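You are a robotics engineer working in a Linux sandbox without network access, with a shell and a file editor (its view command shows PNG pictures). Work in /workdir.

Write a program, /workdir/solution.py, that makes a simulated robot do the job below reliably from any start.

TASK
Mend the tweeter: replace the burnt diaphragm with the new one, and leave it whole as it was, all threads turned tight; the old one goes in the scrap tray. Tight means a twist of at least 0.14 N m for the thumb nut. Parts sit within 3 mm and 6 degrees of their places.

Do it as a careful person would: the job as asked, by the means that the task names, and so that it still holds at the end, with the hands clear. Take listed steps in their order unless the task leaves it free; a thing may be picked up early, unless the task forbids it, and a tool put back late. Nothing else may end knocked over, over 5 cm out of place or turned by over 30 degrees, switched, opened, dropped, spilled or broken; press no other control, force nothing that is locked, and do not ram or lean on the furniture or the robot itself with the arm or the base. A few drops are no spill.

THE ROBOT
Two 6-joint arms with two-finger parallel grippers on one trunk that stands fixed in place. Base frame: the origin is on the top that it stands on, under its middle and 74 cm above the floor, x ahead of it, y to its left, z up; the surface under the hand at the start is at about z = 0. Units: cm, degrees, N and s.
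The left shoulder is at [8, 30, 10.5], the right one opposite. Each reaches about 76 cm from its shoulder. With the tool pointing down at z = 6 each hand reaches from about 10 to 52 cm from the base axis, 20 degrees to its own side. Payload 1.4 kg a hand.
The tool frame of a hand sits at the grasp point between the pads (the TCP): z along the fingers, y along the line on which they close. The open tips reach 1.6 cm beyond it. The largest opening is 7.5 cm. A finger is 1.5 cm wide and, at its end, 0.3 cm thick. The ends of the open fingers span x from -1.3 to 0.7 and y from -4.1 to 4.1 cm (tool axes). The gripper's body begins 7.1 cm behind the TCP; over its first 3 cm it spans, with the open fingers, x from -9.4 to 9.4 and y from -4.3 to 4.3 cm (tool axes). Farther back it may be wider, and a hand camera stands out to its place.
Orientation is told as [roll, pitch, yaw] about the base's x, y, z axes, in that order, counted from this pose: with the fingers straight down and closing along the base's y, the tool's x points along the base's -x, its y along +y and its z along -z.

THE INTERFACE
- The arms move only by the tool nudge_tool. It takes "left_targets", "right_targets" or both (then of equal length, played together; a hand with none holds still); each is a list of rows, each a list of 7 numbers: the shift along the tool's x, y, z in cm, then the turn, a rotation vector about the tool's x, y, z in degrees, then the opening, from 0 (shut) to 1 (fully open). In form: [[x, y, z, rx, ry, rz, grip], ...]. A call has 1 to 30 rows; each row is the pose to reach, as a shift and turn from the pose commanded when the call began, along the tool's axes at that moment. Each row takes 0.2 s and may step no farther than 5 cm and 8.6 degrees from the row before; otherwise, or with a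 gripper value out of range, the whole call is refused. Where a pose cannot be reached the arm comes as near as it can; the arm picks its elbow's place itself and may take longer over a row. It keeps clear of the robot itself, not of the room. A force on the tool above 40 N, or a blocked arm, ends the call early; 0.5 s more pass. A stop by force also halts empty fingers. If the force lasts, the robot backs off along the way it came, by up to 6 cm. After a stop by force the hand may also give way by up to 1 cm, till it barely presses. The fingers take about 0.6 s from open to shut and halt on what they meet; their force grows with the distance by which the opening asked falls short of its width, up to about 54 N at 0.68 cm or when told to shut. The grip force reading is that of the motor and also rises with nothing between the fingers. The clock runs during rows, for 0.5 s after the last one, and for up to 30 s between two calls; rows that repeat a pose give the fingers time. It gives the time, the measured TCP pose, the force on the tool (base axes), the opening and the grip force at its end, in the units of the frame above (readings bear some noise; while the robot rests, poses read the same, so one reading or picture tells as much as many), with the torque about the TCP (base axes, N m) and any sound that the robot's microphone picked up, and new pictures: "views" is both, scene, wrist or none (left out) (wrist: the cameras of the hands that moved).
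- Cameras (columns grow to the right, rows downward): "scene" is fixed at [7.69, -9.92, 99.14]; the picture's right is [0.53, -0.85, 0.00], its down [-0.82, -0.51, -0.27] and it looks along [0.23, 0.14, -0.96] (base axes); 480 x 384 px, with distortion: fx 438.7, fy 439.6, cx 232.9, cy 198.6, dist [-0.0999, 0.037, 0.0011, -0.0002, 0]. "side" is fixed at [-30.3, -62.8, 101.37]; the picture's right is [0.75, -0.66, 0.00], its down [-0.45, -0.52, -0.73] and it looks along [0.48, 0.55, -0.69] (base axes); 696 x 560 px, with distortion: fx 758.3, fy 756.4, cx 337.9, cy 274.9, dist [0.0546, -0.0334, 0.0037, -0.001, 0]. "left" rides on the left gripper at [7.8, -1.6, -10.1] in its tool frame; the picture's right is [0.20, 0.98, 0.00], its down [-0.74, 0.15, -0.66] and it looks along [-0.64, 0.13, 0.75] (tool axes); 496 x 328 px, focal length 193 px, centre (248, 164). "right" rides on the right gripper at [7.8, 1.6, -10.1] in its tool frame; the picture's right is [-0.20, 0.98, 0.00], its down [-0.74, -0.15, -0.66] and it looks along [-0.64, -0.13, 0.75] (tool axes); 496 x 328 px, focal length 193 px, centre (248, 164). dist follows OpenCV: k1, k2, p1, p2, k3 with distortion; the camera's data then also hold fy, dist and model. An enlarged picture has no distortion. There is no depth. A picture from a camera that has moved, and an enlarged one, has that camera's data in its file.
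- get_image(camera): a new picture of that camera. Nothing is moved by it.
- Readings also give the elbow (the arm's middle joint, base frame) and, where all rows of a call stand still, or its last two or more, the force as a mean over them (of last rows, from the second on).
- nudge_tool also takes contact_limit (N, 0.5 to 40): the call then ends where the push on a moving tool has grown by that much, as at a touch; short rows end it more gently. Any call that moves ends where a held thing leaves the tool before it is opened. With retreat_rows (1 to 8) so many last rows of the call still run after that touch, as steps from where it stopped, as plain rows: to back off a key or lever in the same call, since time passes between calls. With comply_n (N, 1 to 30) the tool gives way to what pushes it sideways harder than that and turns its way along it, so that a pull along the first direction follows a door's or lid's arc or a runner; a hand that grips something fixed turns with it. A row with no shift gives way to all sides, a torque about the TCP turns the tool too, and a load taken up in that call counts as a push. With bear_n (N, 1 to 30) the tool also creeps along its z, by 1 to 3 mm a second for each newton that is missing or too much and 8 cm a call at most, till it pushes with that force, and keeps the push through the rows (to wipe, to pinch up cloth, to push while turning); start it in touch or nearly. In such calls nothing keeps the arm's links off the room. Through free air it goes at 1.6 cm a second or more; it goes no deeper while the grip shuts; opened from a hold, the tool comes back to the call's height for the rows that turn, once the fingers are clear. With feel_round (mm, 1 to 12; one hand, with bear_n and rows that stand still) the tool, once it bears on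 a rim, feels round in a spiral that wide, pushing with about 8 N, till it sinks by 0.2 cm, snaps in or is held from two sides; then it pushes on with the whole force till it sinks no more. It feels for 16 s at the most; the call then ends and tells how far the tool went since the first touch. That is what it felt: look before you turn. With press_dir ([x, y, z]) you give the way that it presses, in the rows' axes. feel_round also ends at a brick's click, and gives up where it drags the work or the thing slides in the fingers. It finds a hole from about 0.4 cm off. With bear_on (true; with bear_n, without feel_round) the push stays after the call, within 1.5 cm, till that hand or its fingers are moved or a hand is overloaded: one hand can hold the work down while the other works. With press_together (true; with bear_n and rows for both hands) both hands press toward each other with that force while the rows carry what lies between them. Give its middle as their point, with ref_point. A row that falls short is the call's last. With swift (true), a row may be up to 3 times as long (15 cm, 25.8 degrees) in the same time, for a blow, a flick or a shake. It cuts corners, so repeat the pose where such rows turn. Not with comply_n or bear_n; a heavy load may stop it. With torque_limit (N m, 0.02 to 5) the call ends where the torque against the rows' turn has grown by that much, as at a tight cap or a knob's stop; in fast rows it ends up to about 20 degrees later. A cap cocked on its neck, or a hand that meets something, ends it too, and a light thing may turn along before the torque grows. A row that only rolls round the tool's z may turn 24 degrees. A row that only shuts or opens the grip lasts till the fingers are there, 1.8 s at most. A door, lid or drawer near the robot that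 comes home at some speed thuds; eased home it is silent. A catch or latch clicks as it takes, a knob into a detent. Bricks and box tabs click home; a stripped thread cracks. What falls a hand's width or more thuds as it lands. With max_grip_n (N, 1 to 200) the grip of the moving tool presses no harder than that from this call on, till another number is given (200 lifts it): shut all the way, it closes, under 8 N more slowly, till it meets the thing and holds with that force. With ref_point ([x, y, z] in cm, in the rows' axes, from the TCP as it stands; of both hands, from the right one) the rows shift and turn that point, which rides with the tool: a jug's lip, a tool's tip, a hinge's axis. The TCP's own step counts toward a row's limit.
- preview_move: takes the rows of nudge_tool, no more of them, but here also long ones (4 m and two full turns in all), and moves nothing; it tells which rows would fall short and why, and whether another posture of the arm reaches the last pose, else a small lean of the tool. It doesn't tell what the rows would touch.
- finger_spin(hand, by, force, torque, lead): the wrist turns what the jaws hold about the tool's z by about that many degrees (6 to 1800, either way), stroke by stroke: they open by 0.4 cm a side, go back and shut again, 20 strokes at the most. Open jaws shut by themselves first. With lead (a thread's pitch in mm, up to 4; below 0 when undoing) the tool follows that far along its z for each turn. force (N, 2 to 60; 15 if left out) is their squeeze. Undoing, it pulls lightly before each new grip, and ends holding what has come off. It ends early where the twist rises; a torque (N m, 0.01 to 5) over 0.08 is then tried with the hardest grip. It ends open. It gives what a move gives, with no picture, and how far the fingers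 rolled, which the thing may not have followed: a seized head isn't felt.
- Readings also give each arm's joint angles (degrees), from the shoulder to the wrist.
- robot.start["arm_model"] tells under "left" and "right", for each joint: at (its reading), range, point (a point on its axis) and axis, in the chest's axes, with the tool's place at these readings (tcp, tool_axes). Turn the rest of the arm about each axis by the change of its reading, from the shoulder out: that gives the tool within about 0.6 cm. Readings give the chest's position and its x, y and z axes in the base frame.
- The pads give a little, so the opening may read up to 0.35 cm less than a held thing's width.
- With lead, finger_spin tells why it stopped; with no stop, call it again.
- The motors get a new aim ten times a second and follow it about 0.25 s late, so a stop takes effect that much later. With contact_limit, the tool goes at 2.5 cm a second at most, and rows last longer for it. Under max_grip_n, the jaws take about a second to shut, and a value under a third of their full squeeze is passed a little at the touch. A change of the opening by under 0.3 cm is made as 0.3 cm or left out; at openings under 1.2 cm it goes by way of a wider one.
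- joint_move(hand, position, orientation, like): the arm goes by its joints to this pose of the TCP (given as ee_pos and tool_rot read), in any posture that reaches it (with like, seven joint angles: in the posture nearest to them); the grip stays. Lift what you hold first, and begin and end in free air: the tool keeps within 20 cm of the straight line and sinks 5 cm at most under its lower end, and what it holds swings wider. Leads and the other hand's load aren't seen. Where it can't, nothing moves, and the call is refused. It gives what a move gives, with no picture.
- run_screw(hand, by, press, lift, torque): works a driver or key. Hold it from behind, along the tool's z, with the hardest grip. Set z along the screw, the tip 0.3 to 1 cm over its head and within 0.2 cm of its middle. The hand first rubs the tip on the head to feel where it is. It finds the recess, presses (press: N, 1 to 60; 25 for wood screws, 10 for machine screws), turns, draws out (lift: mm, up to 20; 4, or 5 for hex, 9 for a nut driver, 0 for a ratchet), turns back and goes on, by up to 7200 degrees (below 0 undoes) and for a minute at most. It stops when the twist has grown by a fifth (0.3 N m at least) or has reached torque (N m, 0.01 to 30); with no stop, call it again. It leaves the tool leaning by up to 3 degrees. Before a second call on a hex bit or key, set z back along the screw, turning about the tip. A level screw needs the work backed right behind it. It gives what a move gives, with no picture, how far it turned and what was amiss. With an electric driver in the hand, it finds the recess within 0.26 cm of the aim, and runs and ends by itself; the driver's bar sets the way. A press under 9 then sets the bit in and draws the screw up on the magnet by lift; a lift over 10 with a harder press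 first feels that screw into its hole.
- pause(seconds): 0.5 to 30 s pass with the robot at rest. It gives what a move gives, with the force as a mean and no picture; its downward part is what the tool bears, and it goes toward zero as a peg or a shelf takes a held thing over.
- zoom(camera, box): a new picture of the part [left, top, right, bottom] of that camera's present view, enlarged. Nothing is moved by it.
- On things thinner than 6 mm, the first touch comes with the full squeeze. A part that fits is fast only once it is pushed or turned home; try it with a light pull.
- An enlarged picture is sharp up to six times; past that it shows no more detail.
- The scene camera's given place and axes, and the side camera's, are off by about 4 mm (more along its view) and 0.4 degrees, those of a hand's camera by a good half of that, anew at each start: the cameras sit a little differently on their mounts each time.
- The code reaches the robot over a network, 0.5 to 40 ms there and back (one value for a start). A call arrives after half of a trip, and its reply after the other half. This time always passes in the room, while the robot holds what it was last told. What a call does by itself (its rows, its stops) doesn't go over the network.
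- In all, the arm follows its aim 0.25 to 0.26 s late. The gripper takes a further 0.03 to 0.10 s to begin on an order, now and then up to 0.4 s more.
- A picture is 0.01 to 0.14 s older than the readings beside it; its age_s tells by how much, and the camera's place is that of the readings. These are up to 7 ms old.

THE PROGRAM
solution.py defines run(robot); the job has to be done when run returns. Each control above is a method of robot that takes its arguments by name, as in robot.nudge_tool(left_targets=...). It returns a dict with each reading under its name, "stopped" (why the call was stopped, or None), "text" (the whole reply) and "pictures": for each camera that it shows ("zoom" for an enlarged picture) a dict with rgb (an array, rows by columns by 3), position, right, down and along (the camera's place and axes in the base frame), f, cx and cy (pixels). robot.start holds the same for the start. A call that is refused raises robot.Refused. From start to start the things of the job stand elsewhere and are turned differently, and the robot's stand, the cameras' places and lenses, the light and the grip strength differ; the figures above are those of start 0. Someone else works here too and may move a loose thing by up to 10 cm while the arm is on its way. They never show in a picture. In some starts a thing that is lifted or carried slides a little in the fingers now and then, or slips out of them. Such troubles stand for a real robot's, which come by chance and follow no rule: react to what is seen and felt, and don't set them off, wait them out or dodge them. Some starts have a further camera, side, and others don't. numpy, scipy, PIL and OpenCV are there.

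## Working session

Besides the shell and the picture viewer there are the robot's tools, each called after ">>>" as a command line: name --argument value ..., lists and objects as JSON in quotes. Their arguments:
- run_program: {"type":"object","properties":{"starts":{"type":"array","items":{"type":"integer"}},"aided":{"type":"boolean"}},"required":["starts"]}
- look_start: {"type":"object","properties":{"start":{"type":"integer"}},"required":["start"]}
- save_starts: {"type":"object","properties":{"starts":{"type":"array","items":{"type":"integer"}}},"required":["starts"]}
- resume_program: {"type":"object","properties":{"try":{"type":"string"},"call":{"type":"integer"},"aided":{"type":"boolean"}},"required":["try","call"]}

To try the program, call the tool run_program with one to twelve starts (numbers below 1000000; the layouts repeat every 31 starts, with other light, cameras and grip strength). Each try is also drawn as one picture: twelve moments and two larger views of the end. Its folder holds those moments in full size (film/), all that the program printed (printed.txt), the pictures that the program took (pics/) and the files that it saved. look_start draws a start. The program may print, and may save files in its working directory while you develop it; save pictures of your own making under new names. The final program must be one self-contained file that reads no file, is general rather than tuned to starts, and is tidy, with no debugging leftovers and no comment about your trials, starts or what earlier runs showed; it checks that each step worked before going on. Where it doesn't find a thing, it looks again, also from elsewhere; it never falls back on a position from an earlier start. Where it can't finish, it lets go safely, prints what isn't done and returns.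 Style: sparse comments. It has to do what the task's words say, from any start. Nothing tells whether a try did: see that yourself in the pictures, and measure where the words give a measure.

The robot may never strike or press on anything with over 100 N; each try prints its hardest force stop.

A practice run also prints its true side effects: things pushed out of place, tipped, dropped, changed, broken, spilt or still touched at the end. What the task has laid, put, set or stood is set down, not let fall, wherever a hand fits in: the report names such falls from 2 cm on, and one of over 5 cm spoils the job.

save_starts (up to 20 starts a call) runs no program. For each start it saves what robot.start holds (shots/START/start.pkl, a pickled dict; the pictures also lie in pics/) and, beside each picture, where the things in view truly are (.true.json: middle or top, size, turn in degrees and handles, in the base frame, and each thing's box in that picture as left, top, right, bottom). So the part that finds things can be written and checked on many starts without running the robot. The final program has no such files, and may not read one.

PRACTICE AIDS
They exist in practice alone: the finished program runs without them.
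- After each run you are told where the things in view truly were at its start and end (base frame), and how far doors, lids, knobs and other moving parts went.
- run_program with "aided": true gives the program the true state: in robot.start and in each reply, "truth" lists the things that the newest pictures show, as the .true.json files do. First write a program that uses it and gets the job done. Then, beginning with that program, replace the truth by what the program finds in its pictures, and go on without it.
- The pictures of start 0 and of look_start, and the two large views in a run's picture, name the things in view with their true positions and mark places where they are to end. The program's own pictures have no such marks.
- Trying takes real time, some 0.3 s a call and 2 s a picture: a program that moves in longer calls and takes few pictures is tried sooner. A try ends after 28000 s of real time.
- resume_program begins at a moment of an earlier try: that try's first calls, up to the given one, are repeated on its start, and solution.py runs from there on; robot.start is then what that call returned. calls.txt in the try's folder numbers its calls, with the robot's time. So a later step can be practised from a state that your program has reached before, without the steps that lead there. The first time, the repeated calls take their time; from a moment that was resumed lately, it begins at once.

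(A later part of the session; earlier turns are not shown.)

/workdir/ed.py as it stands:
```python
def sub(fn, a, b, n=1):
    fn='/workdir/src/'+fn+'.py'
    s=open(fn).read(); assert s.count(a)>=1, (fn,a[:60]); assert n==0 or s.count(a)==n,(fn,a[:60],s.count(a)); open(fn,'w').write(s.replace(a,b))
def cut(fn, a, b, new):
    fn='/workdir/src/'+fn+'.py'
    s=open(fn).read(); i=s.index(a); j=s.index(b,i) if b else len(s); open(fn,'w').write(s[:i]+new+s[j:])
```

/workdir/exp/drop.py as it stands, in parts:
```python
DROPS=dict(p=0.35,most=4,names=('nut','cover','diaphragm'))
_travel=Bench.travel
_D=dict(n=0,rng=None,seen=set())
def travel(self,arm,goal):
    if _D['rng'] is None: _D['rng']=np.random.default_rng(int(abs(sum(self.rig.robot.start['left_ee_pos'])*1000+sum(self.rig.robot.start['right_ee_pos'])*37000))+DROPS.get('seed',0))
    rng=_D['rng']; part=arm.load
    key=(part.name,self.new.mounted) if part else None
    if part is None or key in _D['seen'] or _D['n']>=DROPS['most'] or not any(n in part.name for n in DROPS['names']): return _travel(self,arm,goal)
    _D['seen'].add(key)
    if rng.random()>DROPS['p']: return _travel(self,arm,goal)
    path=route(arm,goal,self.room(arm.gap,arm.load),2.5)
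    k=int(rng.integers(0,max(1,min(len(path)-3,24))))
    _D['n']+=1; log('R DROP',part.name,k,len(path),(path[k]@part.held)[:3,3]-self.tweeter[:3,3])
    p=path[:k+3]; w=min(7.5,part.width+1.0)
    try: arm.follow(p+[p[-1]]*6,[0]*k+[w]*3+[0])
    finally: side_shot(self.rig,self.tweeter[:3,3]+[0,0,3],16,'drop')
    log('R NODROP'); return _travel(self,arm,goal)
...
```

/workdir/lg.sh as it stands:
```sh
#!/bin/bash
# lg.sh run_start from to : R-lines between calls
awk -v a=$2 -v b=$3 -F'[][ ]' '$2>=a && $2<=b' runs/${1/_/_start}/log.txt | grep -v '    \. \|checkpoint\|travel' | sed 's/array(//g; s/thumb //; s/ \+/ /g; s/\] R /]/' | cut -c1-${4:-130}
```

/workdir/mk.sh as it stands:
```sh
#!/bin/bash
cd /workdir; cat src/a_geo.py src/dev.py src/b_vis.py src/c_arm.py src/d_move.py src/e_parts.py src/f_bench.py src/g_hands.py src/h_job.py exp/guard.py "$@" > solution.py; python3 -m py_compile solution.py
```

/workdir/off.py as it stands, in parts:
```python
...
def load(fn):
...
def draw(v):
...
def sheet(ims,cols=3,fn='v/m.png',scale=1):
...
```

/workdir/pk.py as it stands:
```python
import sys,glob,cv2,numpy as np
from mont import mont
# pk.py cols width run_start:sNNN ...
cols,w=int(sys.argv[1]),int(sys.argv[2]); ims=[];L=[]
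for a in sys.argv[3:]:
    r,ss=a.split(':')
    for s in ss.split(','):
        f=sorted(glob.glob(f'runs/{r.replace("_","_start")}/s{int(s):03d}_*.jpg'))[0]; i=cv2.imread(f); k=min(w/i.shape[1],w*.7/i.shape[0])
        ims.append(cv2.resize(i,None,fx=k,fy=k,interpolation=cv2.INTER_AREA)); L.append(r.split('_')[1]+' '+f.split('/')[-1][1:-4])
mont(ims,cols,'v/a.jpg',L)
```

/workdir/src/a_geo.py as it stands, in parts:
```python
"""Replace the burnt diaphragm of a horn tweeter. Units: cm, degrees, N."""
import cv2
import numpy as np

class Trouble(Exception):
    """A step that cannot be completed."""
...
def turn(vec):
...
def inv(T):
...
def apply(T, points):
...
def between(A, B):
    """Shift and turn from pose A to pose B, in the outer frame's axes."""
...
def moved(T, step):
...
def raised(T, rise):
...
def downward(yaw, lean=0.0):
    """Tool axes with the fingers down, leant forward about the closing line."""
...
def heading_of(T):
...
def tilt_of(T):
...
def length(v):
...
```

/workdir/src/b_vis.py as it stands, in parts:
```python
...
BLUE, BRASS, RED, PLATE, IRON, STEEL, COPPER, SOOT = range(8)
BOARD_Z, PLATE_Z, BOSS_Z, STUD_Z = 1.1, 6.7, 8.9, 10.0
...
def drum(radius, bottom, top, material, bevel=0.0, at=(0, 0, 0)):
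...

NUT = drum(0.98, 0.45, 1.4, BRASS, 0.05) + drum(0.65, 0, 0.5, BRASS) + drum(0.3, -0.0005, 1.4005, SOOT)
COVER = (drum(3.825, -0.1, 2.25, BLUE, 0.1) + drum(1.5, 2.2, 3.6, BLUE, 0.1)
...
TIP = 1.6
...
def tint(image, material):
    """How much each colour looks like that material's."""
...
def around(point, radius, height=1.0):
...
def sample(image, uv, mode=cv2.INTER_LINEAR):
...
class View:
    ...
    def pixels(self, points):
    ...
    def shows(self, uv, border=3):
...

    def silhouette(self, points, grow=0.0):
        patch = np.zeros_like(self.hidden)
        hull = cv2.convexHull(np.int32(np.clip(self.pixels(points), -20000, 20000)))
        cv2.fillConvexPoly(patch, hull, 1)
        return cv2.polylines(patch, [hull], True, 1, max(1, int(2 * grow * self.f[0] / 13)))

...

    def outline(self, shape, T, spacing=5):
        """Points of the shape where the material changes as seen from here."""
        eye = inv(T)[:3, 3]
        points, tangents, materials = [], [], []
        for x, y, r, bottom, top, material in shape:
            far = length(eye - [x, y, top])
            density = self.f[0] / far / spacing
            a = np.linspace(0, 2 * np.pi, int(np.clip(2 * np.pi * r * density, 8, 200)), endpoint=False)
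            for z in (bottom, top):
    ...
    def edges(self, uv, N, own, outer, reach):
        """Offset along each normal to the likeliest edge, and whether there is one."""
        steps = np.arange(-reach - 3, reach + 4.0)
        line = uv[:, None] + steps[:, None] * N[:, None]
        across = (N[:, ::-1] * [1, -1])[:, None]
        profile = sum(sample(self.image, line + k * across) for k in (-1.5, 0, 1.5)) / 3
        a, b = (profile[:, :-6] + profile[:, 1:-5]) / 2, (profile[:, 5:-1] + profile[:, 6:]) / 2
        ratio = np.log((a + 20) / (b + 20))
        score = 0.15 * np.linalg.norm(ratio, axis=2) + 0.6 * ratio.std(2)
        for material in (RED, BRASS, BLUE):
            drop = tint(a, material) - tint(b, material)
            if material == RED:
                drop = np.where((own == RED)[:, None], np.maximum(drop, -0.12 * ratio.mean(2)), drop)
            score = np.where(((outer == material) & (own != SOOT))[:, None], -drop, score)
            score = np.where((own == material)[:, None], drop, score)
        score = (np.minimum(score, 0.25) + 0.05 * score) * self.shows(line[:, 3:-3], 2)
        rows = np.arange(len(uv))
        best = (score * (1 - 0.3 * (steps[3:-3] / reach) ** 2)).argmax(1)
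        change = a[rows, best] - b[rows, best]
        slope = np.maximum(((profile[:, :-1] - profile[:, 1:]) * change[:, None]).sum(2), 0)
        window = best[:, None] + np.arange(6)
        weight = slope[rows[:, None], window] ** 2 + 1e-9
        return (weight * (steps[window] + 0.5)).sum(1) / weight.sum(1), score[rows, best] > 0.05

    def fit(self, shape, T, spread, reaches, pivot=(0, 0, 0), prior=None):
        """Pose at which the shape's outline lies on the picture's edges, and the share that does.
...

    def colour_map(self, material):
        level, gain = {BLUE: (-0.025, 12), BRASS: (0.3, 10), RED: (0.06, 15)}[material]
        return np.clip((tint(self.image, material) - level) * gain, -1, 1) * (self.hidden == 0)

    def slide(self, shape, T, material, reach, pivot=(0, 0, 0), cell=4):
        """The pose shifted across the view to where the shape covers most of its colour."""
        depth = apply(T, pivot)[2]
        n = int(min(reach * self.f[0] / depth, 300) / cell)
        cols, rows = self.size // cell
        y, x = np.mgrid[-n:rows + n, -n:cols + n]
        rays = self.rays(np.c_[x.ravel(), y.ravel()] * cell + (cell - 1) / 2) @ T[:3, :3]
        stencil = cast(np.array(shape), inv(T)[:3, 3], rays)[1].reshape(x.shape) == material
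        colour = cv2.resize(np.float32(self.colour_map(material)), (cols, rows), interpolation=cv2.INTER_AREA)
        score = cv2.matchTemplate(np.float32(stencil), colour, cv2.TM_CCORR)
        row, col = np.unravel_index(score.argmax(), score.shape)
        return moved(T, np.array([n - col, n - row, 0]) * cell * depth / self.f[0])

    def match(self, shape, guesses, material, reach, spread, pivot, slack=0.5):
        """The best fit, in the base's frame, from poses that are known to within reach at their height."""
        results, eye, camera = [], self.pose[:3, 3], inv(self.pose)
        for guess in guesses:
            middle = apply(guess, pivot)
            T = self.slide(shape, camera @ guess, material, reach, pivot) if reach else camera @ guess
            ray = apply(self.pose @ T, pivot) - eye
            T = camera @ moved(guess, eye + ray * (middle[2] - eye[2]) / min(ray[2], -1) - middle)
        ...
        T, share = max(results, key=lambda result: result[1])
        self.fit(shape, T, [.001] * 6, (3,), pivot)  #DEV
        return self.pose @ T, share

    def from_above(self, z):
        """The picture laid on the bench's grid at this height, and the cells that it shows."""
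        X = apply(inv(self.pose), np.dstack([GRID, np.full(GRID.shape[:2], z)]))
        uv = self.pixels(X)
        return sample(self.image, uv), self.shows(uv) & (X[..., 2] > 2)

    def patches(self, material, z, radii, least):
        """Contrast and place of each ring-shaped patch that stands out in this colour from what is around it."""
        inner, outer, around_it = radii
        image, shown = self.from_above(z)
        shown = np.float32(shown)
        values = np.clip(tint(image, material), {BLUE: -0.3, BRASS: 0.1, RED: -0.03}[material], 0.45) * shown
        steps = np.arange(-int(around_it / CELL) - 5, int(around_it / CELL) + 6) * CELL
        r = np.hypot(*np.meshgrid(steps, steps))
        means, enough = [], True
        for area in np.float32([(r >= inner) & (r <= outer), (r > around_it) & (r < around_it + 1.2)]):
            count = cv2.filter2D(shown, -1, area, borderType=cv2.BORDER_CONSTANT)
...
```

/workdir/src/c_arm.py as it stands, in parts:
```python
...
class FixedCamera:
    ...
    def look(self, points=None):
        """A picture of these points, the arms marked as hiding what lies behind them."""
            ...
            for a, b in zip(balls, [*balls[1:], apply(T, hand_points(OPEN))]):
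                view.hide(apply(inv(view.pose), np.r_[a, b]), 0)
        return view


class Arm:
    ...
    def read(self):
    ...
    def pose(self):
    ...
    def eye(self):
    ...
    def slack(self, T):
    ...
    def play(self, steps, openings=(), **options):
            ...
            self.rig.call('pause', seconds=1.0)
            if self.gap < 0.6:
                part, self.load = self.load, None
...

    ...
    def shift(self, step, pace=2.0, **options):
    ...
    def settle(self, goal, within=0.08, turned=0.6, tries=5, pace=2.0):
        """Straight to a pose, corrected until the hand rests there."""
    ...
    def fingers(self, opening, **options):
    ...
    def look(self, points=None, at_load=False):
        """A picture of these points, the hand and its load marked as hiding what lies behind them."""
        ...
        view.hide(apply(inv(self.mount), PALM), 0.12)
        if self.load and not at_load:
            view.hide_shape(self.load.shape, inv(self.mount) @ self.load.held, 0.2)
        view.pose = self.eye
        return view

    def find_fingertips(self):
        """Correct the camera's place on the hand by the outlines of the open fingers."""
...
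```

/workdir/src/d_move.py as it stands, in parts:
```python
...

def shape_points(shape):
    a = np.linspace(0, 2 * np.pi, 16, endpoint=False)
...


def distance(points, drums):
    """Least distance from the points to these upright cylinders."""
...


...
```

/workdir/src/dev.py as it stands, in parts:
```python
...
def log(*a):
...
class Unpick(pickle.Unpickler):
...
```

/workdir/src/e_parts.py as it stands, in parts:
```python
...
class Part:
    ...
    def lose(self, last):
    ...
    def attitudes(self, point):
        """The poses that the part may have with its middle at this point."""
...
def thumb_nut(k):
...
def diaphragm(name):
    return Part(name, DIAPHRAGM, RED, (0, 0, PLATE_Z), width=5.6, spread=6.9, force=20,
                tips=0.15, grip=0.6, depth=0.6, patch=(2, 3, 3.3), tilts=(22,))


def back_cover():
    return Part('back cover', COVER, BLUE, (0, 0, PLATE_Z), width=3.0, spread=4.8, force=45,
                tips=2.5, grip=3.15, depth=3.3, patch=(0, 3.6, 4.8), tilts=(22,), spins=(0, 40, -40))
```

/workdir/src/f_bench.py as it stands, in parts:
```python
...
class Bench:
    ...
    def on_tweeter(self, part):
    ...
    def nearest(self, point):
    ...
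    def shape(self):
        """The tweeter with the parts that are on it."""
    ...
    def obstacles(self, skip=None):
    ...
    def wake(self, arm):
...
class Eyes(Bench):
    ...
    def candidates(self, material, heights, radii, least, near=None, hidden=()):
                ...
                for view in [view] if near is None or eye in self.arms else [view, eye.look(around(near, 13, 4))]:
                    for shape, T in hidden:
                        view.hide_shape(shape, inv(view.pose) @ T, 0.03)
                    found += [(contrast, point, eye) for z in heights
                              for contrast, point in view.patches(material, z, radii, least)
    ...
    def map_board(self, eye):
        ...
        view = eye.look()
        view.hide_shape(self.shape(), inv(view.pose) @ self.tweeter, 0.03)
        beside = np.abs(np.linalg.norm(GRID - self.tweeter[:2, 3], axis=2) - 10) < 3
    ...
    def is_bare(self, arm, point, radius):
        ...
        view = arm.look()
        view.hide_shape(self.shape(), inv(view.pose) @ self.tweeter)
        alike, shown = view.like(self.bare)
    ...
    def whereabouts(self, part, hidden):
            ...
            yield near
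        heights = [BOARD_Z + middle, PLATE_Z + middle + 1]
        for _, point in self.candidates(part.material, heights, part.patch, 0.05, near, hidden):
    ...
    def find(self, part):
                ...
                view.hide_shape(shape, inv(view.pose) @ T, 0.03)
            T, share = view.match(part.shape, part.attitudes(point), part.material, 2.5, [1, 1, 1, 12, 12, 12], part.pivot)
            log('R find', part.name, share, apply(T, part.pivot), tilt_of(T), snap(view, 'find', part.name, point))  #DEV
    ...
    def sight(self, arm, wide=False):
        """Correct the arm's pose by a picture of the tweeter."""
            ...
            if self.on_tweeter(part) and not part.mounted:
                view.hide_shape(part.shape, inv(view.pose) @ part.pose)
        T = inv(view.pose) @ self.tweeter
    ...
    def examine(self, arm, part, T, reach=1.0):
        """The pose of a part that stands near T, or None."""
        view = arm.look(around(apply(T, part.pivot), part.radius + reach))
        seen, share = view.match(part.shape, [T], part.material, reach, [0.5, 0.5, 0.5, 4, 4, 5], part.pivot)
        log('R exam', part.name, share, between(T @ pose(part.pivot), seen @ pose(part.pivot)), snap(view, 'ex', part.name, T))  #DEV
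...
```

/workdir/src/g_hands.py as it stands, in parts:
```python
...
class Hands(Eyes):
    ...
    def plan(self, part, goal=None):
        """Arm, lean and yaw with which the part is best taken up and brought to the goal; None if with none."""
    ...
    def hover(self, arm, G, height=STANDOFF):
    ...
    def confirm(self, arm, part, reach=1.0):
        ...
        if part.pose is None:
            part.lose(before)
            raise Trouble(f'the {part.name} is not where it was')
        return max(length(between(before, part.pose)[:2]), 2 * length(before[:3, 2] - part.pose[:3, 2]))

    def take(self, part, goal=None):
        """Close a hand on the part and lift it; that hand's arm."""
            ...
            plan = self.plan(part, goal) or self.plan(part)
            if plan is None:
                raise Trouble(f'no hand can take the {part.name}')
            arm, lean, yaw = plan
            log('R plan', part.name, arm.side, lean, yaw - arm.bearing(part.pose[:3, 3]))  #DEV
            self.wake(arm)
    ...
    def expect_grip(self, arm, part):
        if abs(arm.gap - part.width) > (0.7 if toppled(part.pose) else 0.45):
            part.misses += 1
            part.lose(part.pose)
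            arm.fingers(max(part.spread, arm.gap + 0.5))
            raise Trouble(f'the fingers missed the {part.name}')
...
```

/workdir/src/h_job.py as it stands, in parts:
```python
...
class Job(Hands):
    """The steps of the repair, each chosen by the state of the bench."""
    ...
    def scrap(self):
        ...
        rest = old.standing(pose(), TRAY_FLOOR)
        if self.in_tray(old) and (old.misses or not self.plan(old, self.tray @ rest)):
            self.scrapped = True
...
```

View /workdir/v/a.jpg

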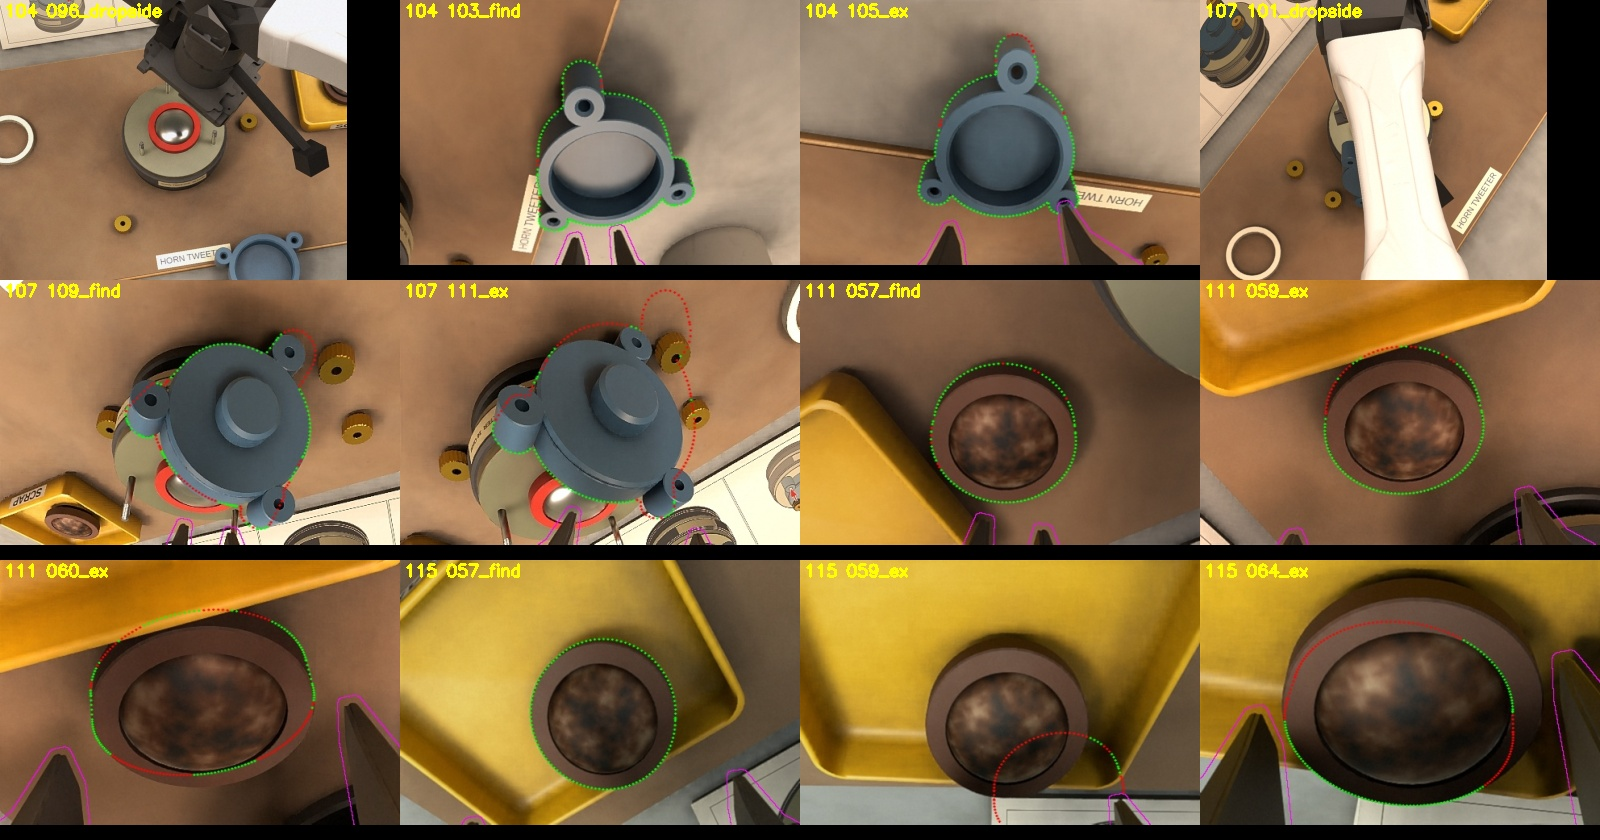

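```bash
cd /workdir
cat > t.py <<'E'
from off import *
ims=[]
for r,s in (('111',59),('111',60),('115',59),('115',64)):
    v,d=load(glob.glob(f'runs/022_start{r}/s{s:03d}_*.pkl')[0])
    t=tint(v.image,RED); 
    ims+=[np.uint8(255*(v.rgb[:,:,::-1]/255)**.7),cv2.applyColorMap(np.uint8(np.clip((t+.1)/.3,0,1)*255),cv2.COLORMAP_JET),cv2.applyColorMap(np.uint8(np.clip((tint(v.image,BRASS)+.0)/.3,0,1)*255),cv2.COLORMAP_JET)]
sheet(ims,3,'v/a.jpg',.75)
E
python3 t.py
```

```text
(no output)
```

View /workdir/v/a.jpg

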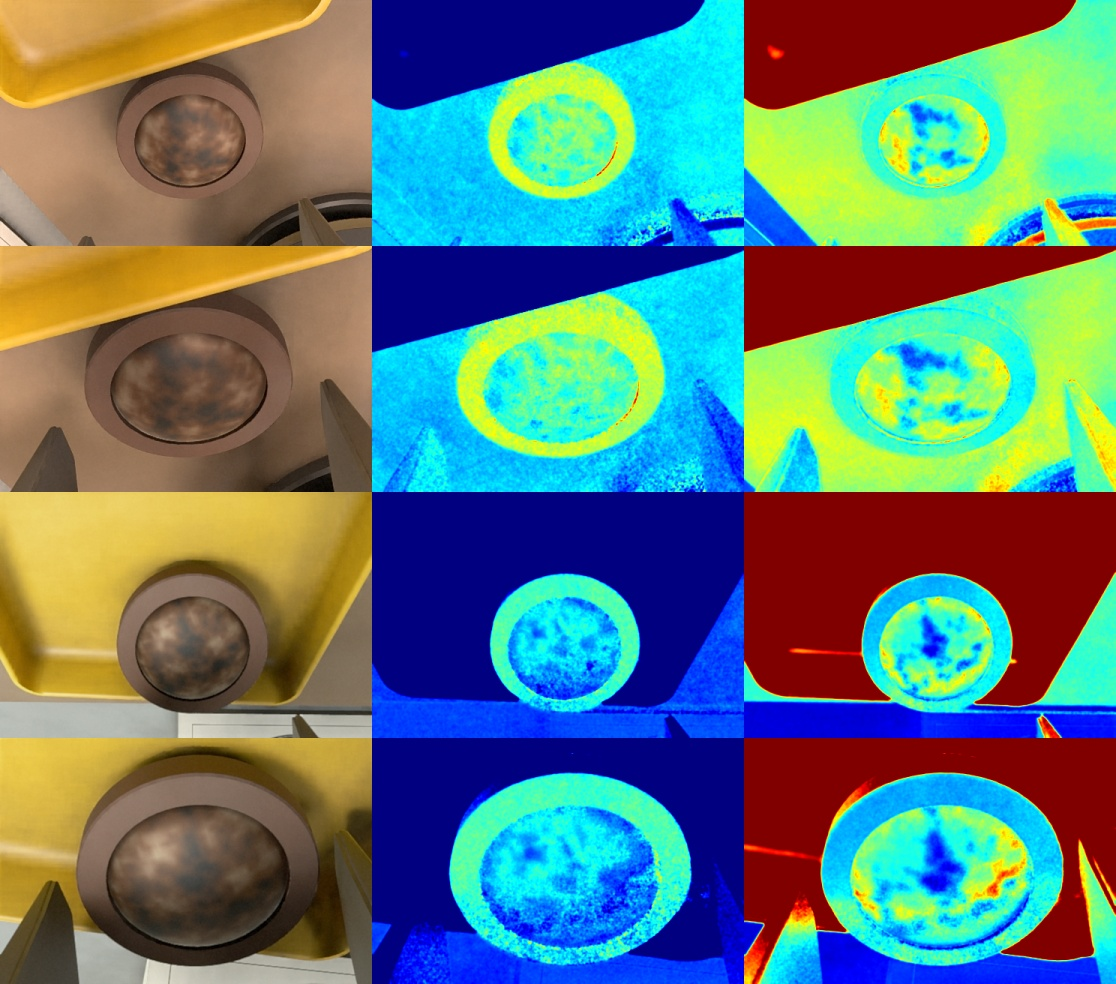

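```bash
cd /workdir && cat > t.py <<'E'
from off import *
v,d=load(glob.glob(f'runs/022_start111/s059_*.pkl')[0])
part=diaphragm('b'); T=d[1]
seen,share=v.match(part.shape,[T],RED,2.2,[.5,.5,.5,4,4,5],part.pivot); print(share,seen[:3,3],tilt_of(seen))
im=draw(v); im=np.uint8(255*(im/255)**.7)[60:290,130:380]
cv2.imwrite('v/a.jpg',cv2.resize(im,None,fx=3,fy=3))
P,uv,N,own,outer=v.outline(np.array(part.shape),inv(v.pose)@seen)
for k in (10,50,80):
    pr=sample(v.image,(uv[k]+np.arange(-14,9,2)[:,None]*N[k])[None])[0]; print(uv[k],tint(pr,RED),pr.mean(1).round())
E
python3 t.py
```

```text
0.784 [35.83  1.04  1.66] 1.5618433254542712
[322.3  107.47] [0.08 0.07 0.06 0.08 0.08 0.06 0.04 0.01 0.01 0.02 0.01 0.02] [68. 53. 35. 33. 34. 34. 34. 51. 63. 62. 67. 73.]
[154.56 190.97] [ 0.08  0.08  0.08  0.08  0.07  0.07  0.06  0.03  0.01  0.    0.   -0.  ] [73. 73. 73. 72. 71. 69. 66. 70. 84. 87. 89. 92.]
[250.65 264.54] [ 0.06  0.06  0.07  0.08  0.07  0.07  0.07  0.04  0.01 -0.    0.   -0.  ] [55. 72. 72. 73. 73. 73. 73. 78. 83. 83. 84. 83.]
```

View /workdir/v/a.jpg

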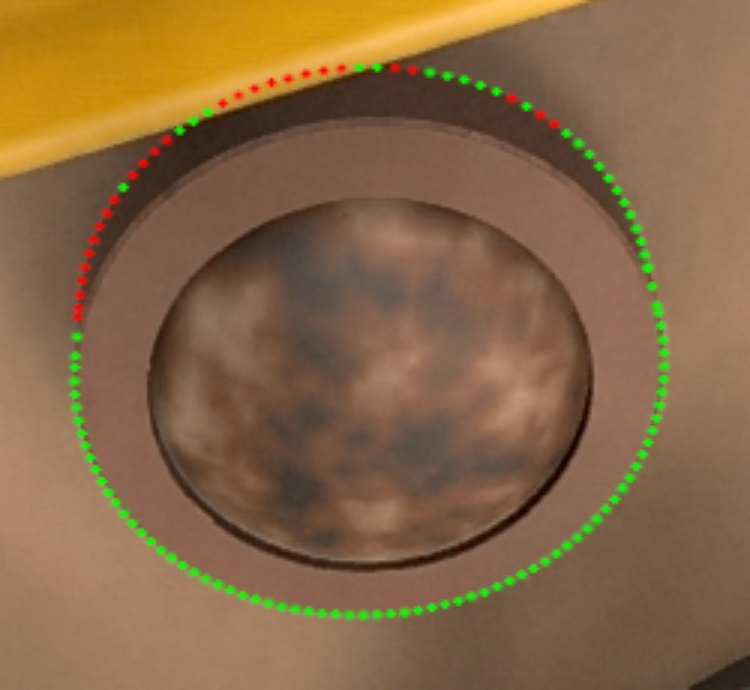

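```bash
cd /workdir && awk -F'[][ ]' '$2>=231 && $2<=238' runs/022_start104/log.txt | sed 's/left_mean.*//; s/ \+/ /g' | cut -c1-250; ./lg.sh 022_104 238 262 110 | grep -v patches; ./lg.sh 022_101 343 640 100 | grep find | awk '$5>0.5' | head -12; ls runs/022_start101 | grep -E 'drop' | tr '\n' ' '
```

```text
[231 441s] R sight right 0.91 [-0.04 -0.02 -0.09 -0. 0.09 0.02] s059_tw
[231 441s] R took burnt diaphragm [-0.01 -0. -0.06 0.11 0.29 -0.07]
[232 443s] . nudge_ r 2>[0. 0. 0. 0. 0. 0. 0.] {'max_grip_n': 20} p [31.26 -2.99 8.44] [-1.5 -8.5 0.6] F [-0.1, -0.2, -0.4] Tz -0.01 gap 5.58 16.80 q 67.40 44.50 
[233 444s] . nudge_ r 3>[-0.24 -0.04 -1.58 0. 0. 0. 0. ] p [31.3 -2.94 9.94] [-1.5 -8.5 0.6] F [-0.6, -0.9, -1.6] Tz 0.03 gap 5.58 16.70 q 70.90 44.50 
[234 444s] R inhand burnt diaphragm 0.88 [-0.03 0.02 0.02 0.14 0.4 0. ] s060_held
[234 444s] travel right 19 [ 35.27 -23.32 9.71] 12.96
[235 447s] . nudge_ r 18>[ -3.98 -20.29 1.27 -2.82 0.15 -10.23 0. ] p [ 35.34 -16.07 13.12] [-0.8 -7.8 7.4] F [-0.8, -1.2, -0.5] Tz 0.02 gap 4.08 0.10 q 72.20 17.10 stopped in row 10 (right hand): the held thing left the tool; the commanded pose is n
[236 449s] . pause r {'seconds': 1.0} p [ 35.33 -16.04 13.12] [-0.8 -7.8 7.4] F [0.0, -0.5, -0.8] Tz 0.02 gap 1.71 0.00 q 72.20 17.20 
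[236 449s] R TROUBLE the hand was stopped on its way
[237 450s] . nudge_ r 3>[-0.22 -0.02 -1.59 0. 0. 0. 0. ] p [ 35.39 -15.98 14.73] [-0.7 -8.1 7.4] F [-3.4, -2.5, -2.1] Tz 0.01 gap 0.03 0.00 q 75.70 17.20 
[238 451s] . pause r {'seconds': 1.0} p [ 35.41 -15.97 14.74] [-0.6 -8.1 7.4] F [-2.0, -1.4, -1.2] Tz -0.01 gap 0.03 0.10 q 75.70 17.20 
[238 451s] R TROUBLE the burnt diaphragm slipped out of the fingers
[238 451s]TROUBLE the burnt diaphragm slipped out of the fingers
[246 462s]find burnt diaphragm 0.76 [ 39.62 -15.89 3. ] 28.79 s065_find
[247 462s]exam burnt diaphragm 0.64 [-0.07 -0.01 0.13 -0.57 -0.24 0.14] s066_ex
[248 463s]plan burnt diaphragm right 10 0.00
[251 470s]exam burnt diaphragm 0.81 [-0.07 -0.23 0.12 -0.89 1.57 -0.89] s067_ex
[253 471s]exam burnt diaphragm 0.70 [-0.04 0.03 0.01 -0.48 0.36 -0.22] s068_ex
[255 472s]exam burnt diaphragm 0.67 [-0.01 0.1 -0.01 0.62 -1.61 0.98] s069_ex
[255 472s]took burnt diaphragm [ 0.03 -0.14 0.05 -0.61 1.81 -0.42]
[258 476s]inhand burnt diaphragm 0.72 [ 0.01 -0.09 -0. 0.58 0.84 -0.49] s070_held
[260 479s]tray 0.97 [ 35.3 -24.25 1.1 ] 87.00 s071_tray
[262 480s]tray 0.96 [ 35.3 -24.45 1.1 ] 87.00 s072_tray
[360 585s]find nut 1 0.68 [ 36.25 -12.79 2.13] 53.76 s116_find
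[363 588s]find nut 1 0.79 [ 33.11 -13.12 1.9 ] 71.45 s118_find
[372 601s]find nut 1 0.54 [ 40.25 -14.63 2.07] 169.21 s123_find
[382 629s]find nut 1 0.74 [ 38.21 -12.94 1.94] 55.53 s127_find
[389 638s]find nut 1 0.81 [ 29.89 -23.47 1.88] 70.33 s131_find
[392 643s]find nut 1 0.95 [ 30.17 -24.84 2.61] 42.20 s133_find
[397 649s]find nut 1 0.88 [ 35.32 -26.9 1.85] 60.43 s136_find
[415 699s]find nut 1 1.00 [ 39.44 -25.96 1.65] 2.39 s144_find
[431 735s]find nut 1 0.89 [ 31.22 -14.04 1.99] 40.12 s151_find
[434 739s]find nut 1 0.78 [ 37.87 -13.13 1.91] 58.44 s153_find
[459 802s]find nut 1 0.87 [ 38.69 -25.92 1.91] 93.72 s164_find
[474 831s]find nut 1 0.69 [ 36.26 -12.65 1.92] 54.26 s172_find
s044_dropscene.jpg s045_dropside.jpg s063_dropscene.jpg s064_dropside.jpg s108_dropscene.jpg s109_dropside.jpg 
```

```bash
cd /workdir && rm -rf src_v2; cp -r src src_v2 && python3 - <<'E'
from ed import *
sub('c_arm',"if self.gap < 0.6:","if self.gap < max(0.6, self.grip - 1.2):")
sub('b_vis',"drop = np.where((own == RED)[:, None], np.maximum(drop, -0.12 * ratio.mean(2)), drop)","drop = np.where((own == RED)[:, None], np.maximum(2 * drop, -0.12 * ratio.mean(2)), drop)")
cut('b_vis',"    def colour_map","    def slide",'''    def colour_map(self, material):
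        level, gain = {BLUE: (-0.025, 12), BRASS: (0.3, 10), RED: (0.06, 15)}[material]
        values = tint(self.image, material)
        if material == RED:
            level = min(level, np.percentile(cv2.blur(values, (7, 7)) - self.hidden, 98.5) - 0.04)
        return np.clip((values - level) * gain, -1, 1) * (self.hidden == 0)

''')
cut('b_vis',"    def silhouette","    def outline",'''    def silhouette(self, points):
        hull = cv2.convexHull(np.int32(np.clip(self.pixels(points), -20000, 20000)))
        return cv2.fillConvexPoly(np.zeros_like(self.hidden), hull, 1)

    def hide(self, points, grow=0.0):
        self.hidden |= self.silhouette((points[:, None] + grow * np.r_[np.eye(3), -np.eye(3)]).reshape(-1, 3))

    def hide_shape(self, shape, T, grow=0.2):
        """Mark a shape that stands at T in the base's frame as hiding what lies behind it."""
        for row in shape:
            self.hide(apply(inv(self.pose) @ T, shape_points([row], 24)), grow)

''')
cut('d_move',"def shape_points","def distance","")
sub('b_vis',"NUT = drum(",'''def shape_points(shape, n=16):
    a = np.linspace(0, 2 * np.pi, n, endpoint=False)
    return np.array([(x + r * np.cos(k), y + r * np.sin(k), z)
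                     for x, y, r, bottom, top, *_ in shape for z in (bottom, top) for k in a])


NUT = drum(''')
sub('c_arm',"view.hide(apply(inv(view.pose), np.r_[a, b]), 0)","view.hide(apply(inv(view.pose), np.r_[a, b]))")
sub('c_arm',"""        if self.load and not at_load:
            view.hide_shape(self.load.shape, inv(self.mount) @ self.load.held, 0.2)
        view.pose = self.eye
""","""        view.pose = self.eye
        if self.load and not at_load:
            view.hide_shape(self.load.shape, self.pose @ self.load.held)
""")
sub('f_bench',"""                    for shape, T in hidden:
                        view.hide_shape(shape, inv(view.pose) @ T, 0.03)
                    found""","""                    for shape, T in hidden:
                        view.hide_shape(shape, T, 0.5 if eye in self.arms else 0.9)
                    found""")
sub('f_bench',"view.hide_shape(self.shape(), inv(view.pose) @ self.tweeter, 0.03)","view.hide_shape(self.shape(), self.tweeter)")
sub('f_bench',"view.hide_shape(self.shape(), inv(view.pose) @ self.tweeter)","view.hide_shape(self.shape(), self.tweeter)")
sub('f_bench',"view.hide_shape(part.shape, inv(view.pose) @ part.pose)","view.hide_shape(part.shape, part.pose)")
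sub('f_bench',"view.hide_shape(shape, inv(view.pose) @ T, 0.03)","view.hide_shape(shape, T, 0.15)")
E
grep -n 'hide' src/*.py | grep -v 'def \|"""' | cut -c1-150
cat > t.py <<'E'
from off import *
part=back_cover(); part.last=pose()
rng=np.random.default_rng(0)
ims=[]
for s in (108,109,118,119):
    v,d=load(glob.glob(f'runs/022_start107/s{s:03d}_*.pkl')[0]); t=time.time()
    T,sh=v.match(part.shape,part.attitudes(d[1]),BLUE,2.5,[1,1,1,12,12,12],part.pivot); o=[sh,time.time()-t]
    for r in range(4):
        if sh>.85: break
        ray=apply(T,part.pivot)-v.pose[:3,3]; ray/=length(ray)
        C=T@pose(part.pivot)
        G=[moved(C,np.r_[ray*dz,rot])@inv(pose(part.pivot)) for dz in (-1.5,0,1.5) for rot in 20*np.r_[np.eye(3),-np.eye(3)]]
        T2,s2=v.match(part.shape,G,BLUE,1.5,[1,1,1,12,12,12],part.pivot); o.append(s2)
        if s2<sh+.02: break
        T,sh=T2,s2
    print(s,d[1],np.array(o),apply(T,part.pivot),tilt_of(T),heading_of(T),time.time()-t)
    v.fit(part.shape,inv(v.pose)@T,[.001]*6,(3,),part.pivot); ims.append(draw(v))
sheet(ims,4,'v/a.jpg',.7)
E
python3 t.py
```

```text
src/b_vis.py:135:            self.hide(apply(inv(self.pose) @ T, shape_points([row], 24)), grow)
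src/c_arm.py:51:                view.hide(apply(inv(view.pose), np.r_[a, b]))
src/c_arm.py:209:                view.hide(apply(inv(self.mount), a + b), 0.12)
src/c_arm.py:210:        view.hide(apply(inv(self.mount), PALM), 0.12)
src/c_arm.py:213:            view.hide_shape(self.load.shape, self.pose @ self.load.held)
src/f_bench.py:131:                        view.hide_shape(shape, T, 0.5 if eye in self.arms else 0.9)
src/f_bench.py:166:        view.hide_shape(self.shape(), self.tweeter)
src/f_bench.py:181:        view.hide_shape(self.shape(), self.tweeter)
src/f_bench.py:232:                view.hide_shape(shape, T, 0.15)
src/f_bench.py:250:                view.hide_shape(part.shape, part.pose)
108 [27.5   7.    9.96] [0.46 1.44 0.46] [26.94  7.51 11.04] 49.64743722671446 10.575491842595833 2.353696823120117
109 [27.5   7.25  9.96] [0.57 1.51 0.6  0.68 0.95] [28.06  9.11  7.67] 74.70796917578159 -18.436883882908447 4.29260516166687
118 [27.5   7.    9.96] [0.46 1.25 0.45] [26.86  7.47 11.17] 50.11596954041023 10.871150396832448 2.1370627880096436
119 [27.5   7.25  9.96] [0.59 1.41 0.59] [27.83  8.01  9.32] 23.24076496924423 -4.392099261363113 2.2886435985565186
```

View /workdir/v/a.jpg

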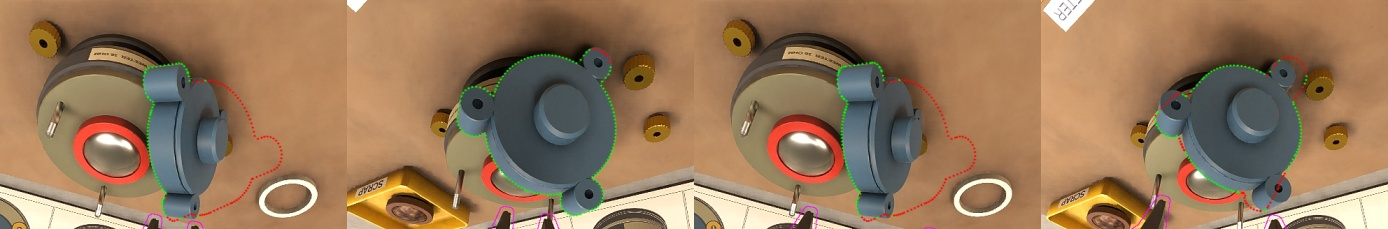

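```bash
cd /workdir && python3 - <<'E'
from ed import *
sub('b_vis',"""        self.fit(shape, T, [.001] * 6, (3,), pivot)  #DEV
        return self.pose @ T, share
""","""        self.fit(shape, T, [.001] * 6, (3,), pivot)  #DEV
        shown = self.shows(self.pixels(apply(T, shape_points(shape)))).mean()
        self.shown = shown  #DEV
        return self.pose @ T, share * min(1, shown / 0.4)

    def search(self, shape, guesses, material, pivot):
        \"\"\"Like match, for a thing in any attitude: the best fit is varied for as long as that helps.\"\"\"
        best = None, -1
        for _ in range(5):
            T, share = self.match(shape, guesses, material, 2.5, [1, 1, 1, 12, 12, 12], pivot)
            if share < best[1] + 0.01:
                break
            best = T, share
            if not 0.35 < share < 0.9:
                break
            guesses = [moved(T @ pose(pivot), [0, 0, z, *tilt]) @ inv(pose(pivot))
                       for z in (-1.2, 0, 1.2) for tilt in 22 * np.r_[np.eye(3), -np.eye(3)]]
        return best
""")
sub('f_bench',"T, share = view.match(part.shape, part.attitudes(point), part.material, 2.5, [1, 1, 1, 12, 12, 12], part.pivot)","T, share = view.search(part.shape, part.attitudes(point), part.material, part.pivot)")
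sub('e_parts',"patch=(0, 3.6, 4.8), tilts=(22,), spins","patch=(0, 3.6, 4.8), tilts=(22, 65), spins")
sub('e_parts',"patch=(2, 3, 3.3), tilts=(22,))","patch=(2, 3, 3.3), tilts=(22, 55))")
sub('f_bench',"""        view = arm.look(around(apply(T, part.pivot), part.radius + reach))
""","""        middle, eye = apply(T, part.pivot), arm.eye[:3, 3]
        view = arm.look(around(middle, part.radius + reach))
        in_front = [row for row in self.obstacles(part)[len(self.fixtures):]
                    if middle[2] + 0.5 < row[4] < STUD_Z + 1 and length(row[[0, 1, 4]] - eye) < length(middle - eye) - 0.5]
        view.hide_shape(in_front, pose())
""")
E
cat > t.py <<'E'
from off import *
import off
part=back_cover(); part.last=pose()
for s in (108,109,118,119):
    v,d=load(glob.glob(f'runs/022_start107/s{s:03d}_*.pkl')[0]); t=time.time()
    T,sh=v.search(part.shape,part.attitudes(d[1]),BLUE,part.pivot)
    print(s,'%.2f'%sh,apply(T,part.pivot),'%.0f %.0f %.1f'%(tilt_of(T),heading_of(T),time.time()-t))
part=thumb_nut(0); o=[]
for s in (116,118,127,131,133,136,144,151,153,164,172):
    v,d=load(glob.glob(f'runs/022_start101/s{s:03d}_*.pkl')[0]); t=time.time()
    T,sh=v.search(part.shape,part.attitudes(d[1]),BRASS,part.pivot); o.append((sh,v.shown))
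print(np.array(o).T)
# regression on held / ex snaps
parts={'thumb':thumb_nut(0),'back':back_cover(),'burnt':diaphragm('b'),'new':diaphragm('n')}
res={}
for d in sorted(glob.glob('runs/021_*')):
    L=open(d+'/log.txt').read()
    for f in sorted(glob.glob(d+'/s*_held.pkl')+glob.glob(d+'/s*_ex.pkl')):
        v,dat=load(f); p=parts[dat[0].split()[0]]; tag=f.split('/')[-1][:-4]
        old=[l for l in L.split('\n') if l.endswith(tag)][0]; osh=float(re.search(r' (\d\.\d\d) \[',old).group(1)) if (re:=__import__('re')) else 0
        od=np.array(re.findall(r'\[([-\d. e+]+)\]',old)[-1].split(),float)
        if 'held' in f:
            T=v.pose@inv(dat[1])@dat[2]; seen,sh=v.match(p.shape,[T],p.material,0,[.15,.15,.15,3,3,3],p.pivot,.25)
        else:
            T=dat[1]; seen,sh=v.match(p.shape,[T],p.material,1.0,[.5,.5,.5,4,4,5],p.pivot)
        dd=between(T@pose(p.pivot),seen@pose(p.pivot))-od
        if osh>.55: res.setdefault((dat[0].split()[0],tag[5:]),[]).append([osh,sh,v.shown,length(dd[:3]),length(dd[3:])])
for k,r in res.items(): r=np.array(r); print(k,len(r),'min',r[:,:3].min(0),'mean',r.mean(0),'max',r[:,3:].max(0))
E
python3 t.py
```

```text
108 0.46 [26.94  7.51 11.04] 50 11 3.6
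109 0.95 [28.07  9.11  7.67] 75 -18 5.6
118 0.46 [26.86  7.47 11.17] 50 11 3.3
119 0.59 [27.83  8.01  9.32] 23 -4 3.5
[[0.8  0.76 0.78 0.76 0.27 0.81 0.2  0.59 0.8  0.18 0.7 ]
 [0.38 0.38 0.38 0.45 0.11 0.32 0.08 0.24 0.37 0.08 0.38]]
('new', 'ex') 41 min [0.88 0.88 1.  ] mean [0.98 0.99 1.   0.01 0.02] max [0.03 0.12]
('thumb', 'held') 193 min [0.63 0.63 0.72] mean [0.84 0.84 0.77 0.02 0.03] max [0.08 0.27]
('thumb', 'ex') 173 min [0.76 0.76 1.  ] mean [0.88 0.88 1.   0.   0.  ] max [0.01 0.01]
('back', 'held') 64 min [0.91 0.91 0.72] mean [0.98 0.97 0.75 0.01 0.04] max [0.07 0.14]
('back', 'ex') 41 min [0.92 0.92 0.89] mean [0.97 0.97 0.96 0.   0.01] max [0.01 0.01]
('burnt', 'held') 16 min [0.69 0.76 0.9 ] mean [0.89 0.92 0.92 0.03 0.09] max [0.07 0.49]
('burnt', 'ex') 8 min [0.79 0.78 1.  ] mean [0.95 0.95 1.   0.01 0.13] max [0.05 0.89]
('new', 'held') 48 min [0.65 0.66 0.92] mean [0.96 0.96 0.93 0.02 0.33] max [ 0.08 12.86]
```

```bash
cd /workdir && python3 - <<'E'
from ed import *
sub('b_vis',"min(1, shown / 0.4)","min(1, shown / 0.7)")
sub('b_vis',"        self.shown = shown  #DEV\n","")
E
cat > t.py <<'E'
from off import *
part=back_cover(); part.last=pose()
for dzs in ((-2,),(-1,),(-3,),(1,)):
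  o=[]
  for s in (108,109,118,119):
    v,d=load(glob.glob(f'runs/022_start107/s{s:03d}_*.pkl')[0]); t=time.time()
    T,sh=v.search(part.shape,[T for dz in dzs for T in part.attitudes(d[1]+[0,0,dz])],BLUE,part.pivot)
    o.append('%.2f z%.1f t%.0f'%(sh,apply(T,part.pivot)[2],tilt_of(T)))
  print(dzs,o)
E
python3 t.py
```

```text
(-2,) ['0.98 z7.6 t75', '0.94 z7.7 t75', '0.97 z7.6 t75', '0.95 z7.6 t74']
(-1,) ['0.98 z7.6 t75', '0.95 z7.7 t75', '0.98 z7.6 t74', '0.95 z7.6 t75']
(-3,) ['0.98 z7.6 t75', '0.94 z7.7 t75', '0.97 z7.6 t75', '0.94 z7.6 t75']
(1,) ['0.40 z11.2 t63', '0.64 z8.4 t37', '0.91 z7.0 t106', '0.57 z9.3 t23']
```

```bash
cd /workdir && python3 - <<'E'
from ed import *
sub('f_bench',"PLATE_Z + middle + 1]","PLATE_Z + middle]")
sub('a_geo',"import cv2\n","from itertools import product\n\nimport cv2\n")
sub('g_hands',"""            part.lose(before)
            raise Trouble(f'the {part.name} is not where it was')""","""            part.misses += 1
            part.lose(before)
            raise Trouble(f'the {part.name} is not where it was')""")
sub('h_job',"(old.misses or not self.plan","(old.misses > 1 or not self.plan")
sub('g_hands',"""            if plan is None:
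                raise Trouble(f'no hand can take the {part.name}')
""","""            if plan is None:
                self.dislodge(part)
                raise Trouble(f'no hand could take the {part.name} where it lay')
""")
sub('g_hands',"    def take(self",'''    def pushes(self, part):
        """Arm, first pose and way of each push of the shut fingers that frees the part, the best first."""
        middle, lowest = apply(part.pose, part.pivot), apply(part.pose, part.points)[:, 2].min()
        drums, room = self.obstacles(part), self.room(0, skip=part, level=0)
        ways = {heading: turn([0, 0, heading]) @ [1, 0, 0] for heading in range(0, 360, 15)}
        for heading in sorted(ways, key=lambda heading: -distance((middle + 4 * ways[heading])[None], drums)):
            way = ways[heading] * (part.radius + 4)
            for arm, lean, side, aside in product(self.nearest(middle), (10, -10, 25), (90, -90), (0, 0.45, -0.45)):
                R = downward(heading + side, lean)
                tip = np.r_[middle[:2], lowest + 0.6] + turn([0, 0, heading]) @ [-part.radius - 1, aside, 0]
                G = pose(tip - TIP * R[:, 2], R)
                poses = [raised(G, 4), *(moved(G, way * share) for share in np.linspace(0, 1, 6))]
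                if all(room(T) > 0.15 for T in poses) and all(arm.slack(T) > 2 for T in poses):
                    yield arm, G, way

    def dislodge(self, part):
        """Push a part on the board that is too cramped to be taken."""
        arm, G, way = next(self.pushes(part), [None] * 3)
        if arm is None or self.on_tweeter(part):
            return
        log('R push', part.name, arm.side, G[:3, 3] - self.tweeter[:3, 3], way)  #DEV
        self.wake(arm)
        arm.fingers(0, max_grip_n=10)
        self.hover(arm, G)
        self.sight(arm)
        arm.settle(G, 0.15, 1.0, pace=1)
        arm.shift(way, 0.5, contact_limit=10)
        arm.shift(-way / length(way) / 2)
        part.lose(moved(part.pose, way * 0.7))

    def take(self''')
E
python3 - <<'E'
s=open('/workdir/exp/drop.py').read()
s=s.replace("k=int(rng.integers(0,max(1,min(len(path)-3,24))))","k=int(rng.integers(0,max(1,min(len(path)-3,13))))")
s+='''
_adv=Job.advance
def advance(self):
    rng=_D['rng']
    if rng is not None and self.located and self.tray is not None and all(p.pose is not None for p in self.parts):
        u=rng.random()
        if u<DROPS.get('tw',0) and 'tw' not in _D['seen']:
            _D['seen'].add('tw'); a=rng.uniform(0,7); d=rng.uniform(2,8)
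            T=moved(self.tweeter,[d*np.cos(a),d*np.sin(a),0,0,0,rng.uniform(-15,15)]); log('R DROP fake tweeter',between(self.tweeter,T))
            for p in self.parts:
                if p.mounted: p.pose=T@inv(self.tweeter)@p.pose
            self.tweeter=T
        if not self.cover.mounted and not self.scrapped and 'tr' not in _D['seen']:
            _D['seen'].add('tr')
            if rng.random()<DROPS.get('tr',0):
                a=rng.uniform(0,7); d=rng.uniform(4,10); self.tray=moved(self.tray,[d*np.cos(a),d*np.sin(a),0,0,0,rng.uniform(-20,20)]); log('R DROP fake tray',d*np.cos(a),d*np.sin(a))
    return _adv(self)
Job.advance=advance
'''
s=s.replace("DROPS=dict(p=0.35,most=4,","DROPS=dict(p=0.4,most=4,tr=.4,tw=0,")
open('/workdir/exp/drop.py','w').write(s)
E
ls runs/022_start101/cp_* | tail -8 | tr '\n' ' '; ./blob.sh runs/022_start101/cp_s_635.pkl; ./mk.sh exp/blob.py; cat blob.sh; grep -n 'R find\|R exam' runs/022_start101/log.txt | tail -2
```

```text
runs/022_start101/cp_s_637.pkl runs/022_start101/cp_s_639.pkl runs/022_start101/cp_s_641.pkl runs/022_start101/cp_s_642.pkl runs/022_start101/cp_s_643.pkl runs/022_start101/cp_s_644.pkl runs/022_start101/cp_s_645.pkl runs/022_start101/cp_s_78.pkl #!/bin/bash
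echo "BLOB='$(base64 -w0 $1)'" > /workdir/exp/blob.py
876:[633 1164s] R find thumb nut 1 0.83 [37.58  3.9   1.92] 90.77 s251_find
877:[634 1164s] R exam thumb nut 1 0.84 [-0.    0.    0.01  0.21 -0.27  1.36] s252_ex
```

```bash
cd /workdir && cat > t.py <<'E'
from off import *
job,_,_=Unpick(open('runs/022_start101/cp_s_635.pkl','rb')).load()
n=job.nuts[0]; t=time.time(); print(n.pose[:3,3]-job.tweeter[:3,3], job.plan(n))
a,G,w=next(job.pushes(n)); print(a.side,G[:3,3]-job.tweeter[:3,3],G[:3,2],w,time.time()-t)
n.pose=moved(n.pose,w*.65); print(job.plan(n))
E
python3 t.py
```

```text
[5.43 1.25 1.93] NoneTraceback (most recent call last):
  File "/workdir/t.py", line 4, in <module>
    a,G,w=next(job.pushes(n)); print(a.side,G[:3,3]-job.tweeter[:3,3],G[:3,2],w,time.time()-t)
          ~~~~^^^^^^^^^^^^^^^
StopIteration
```

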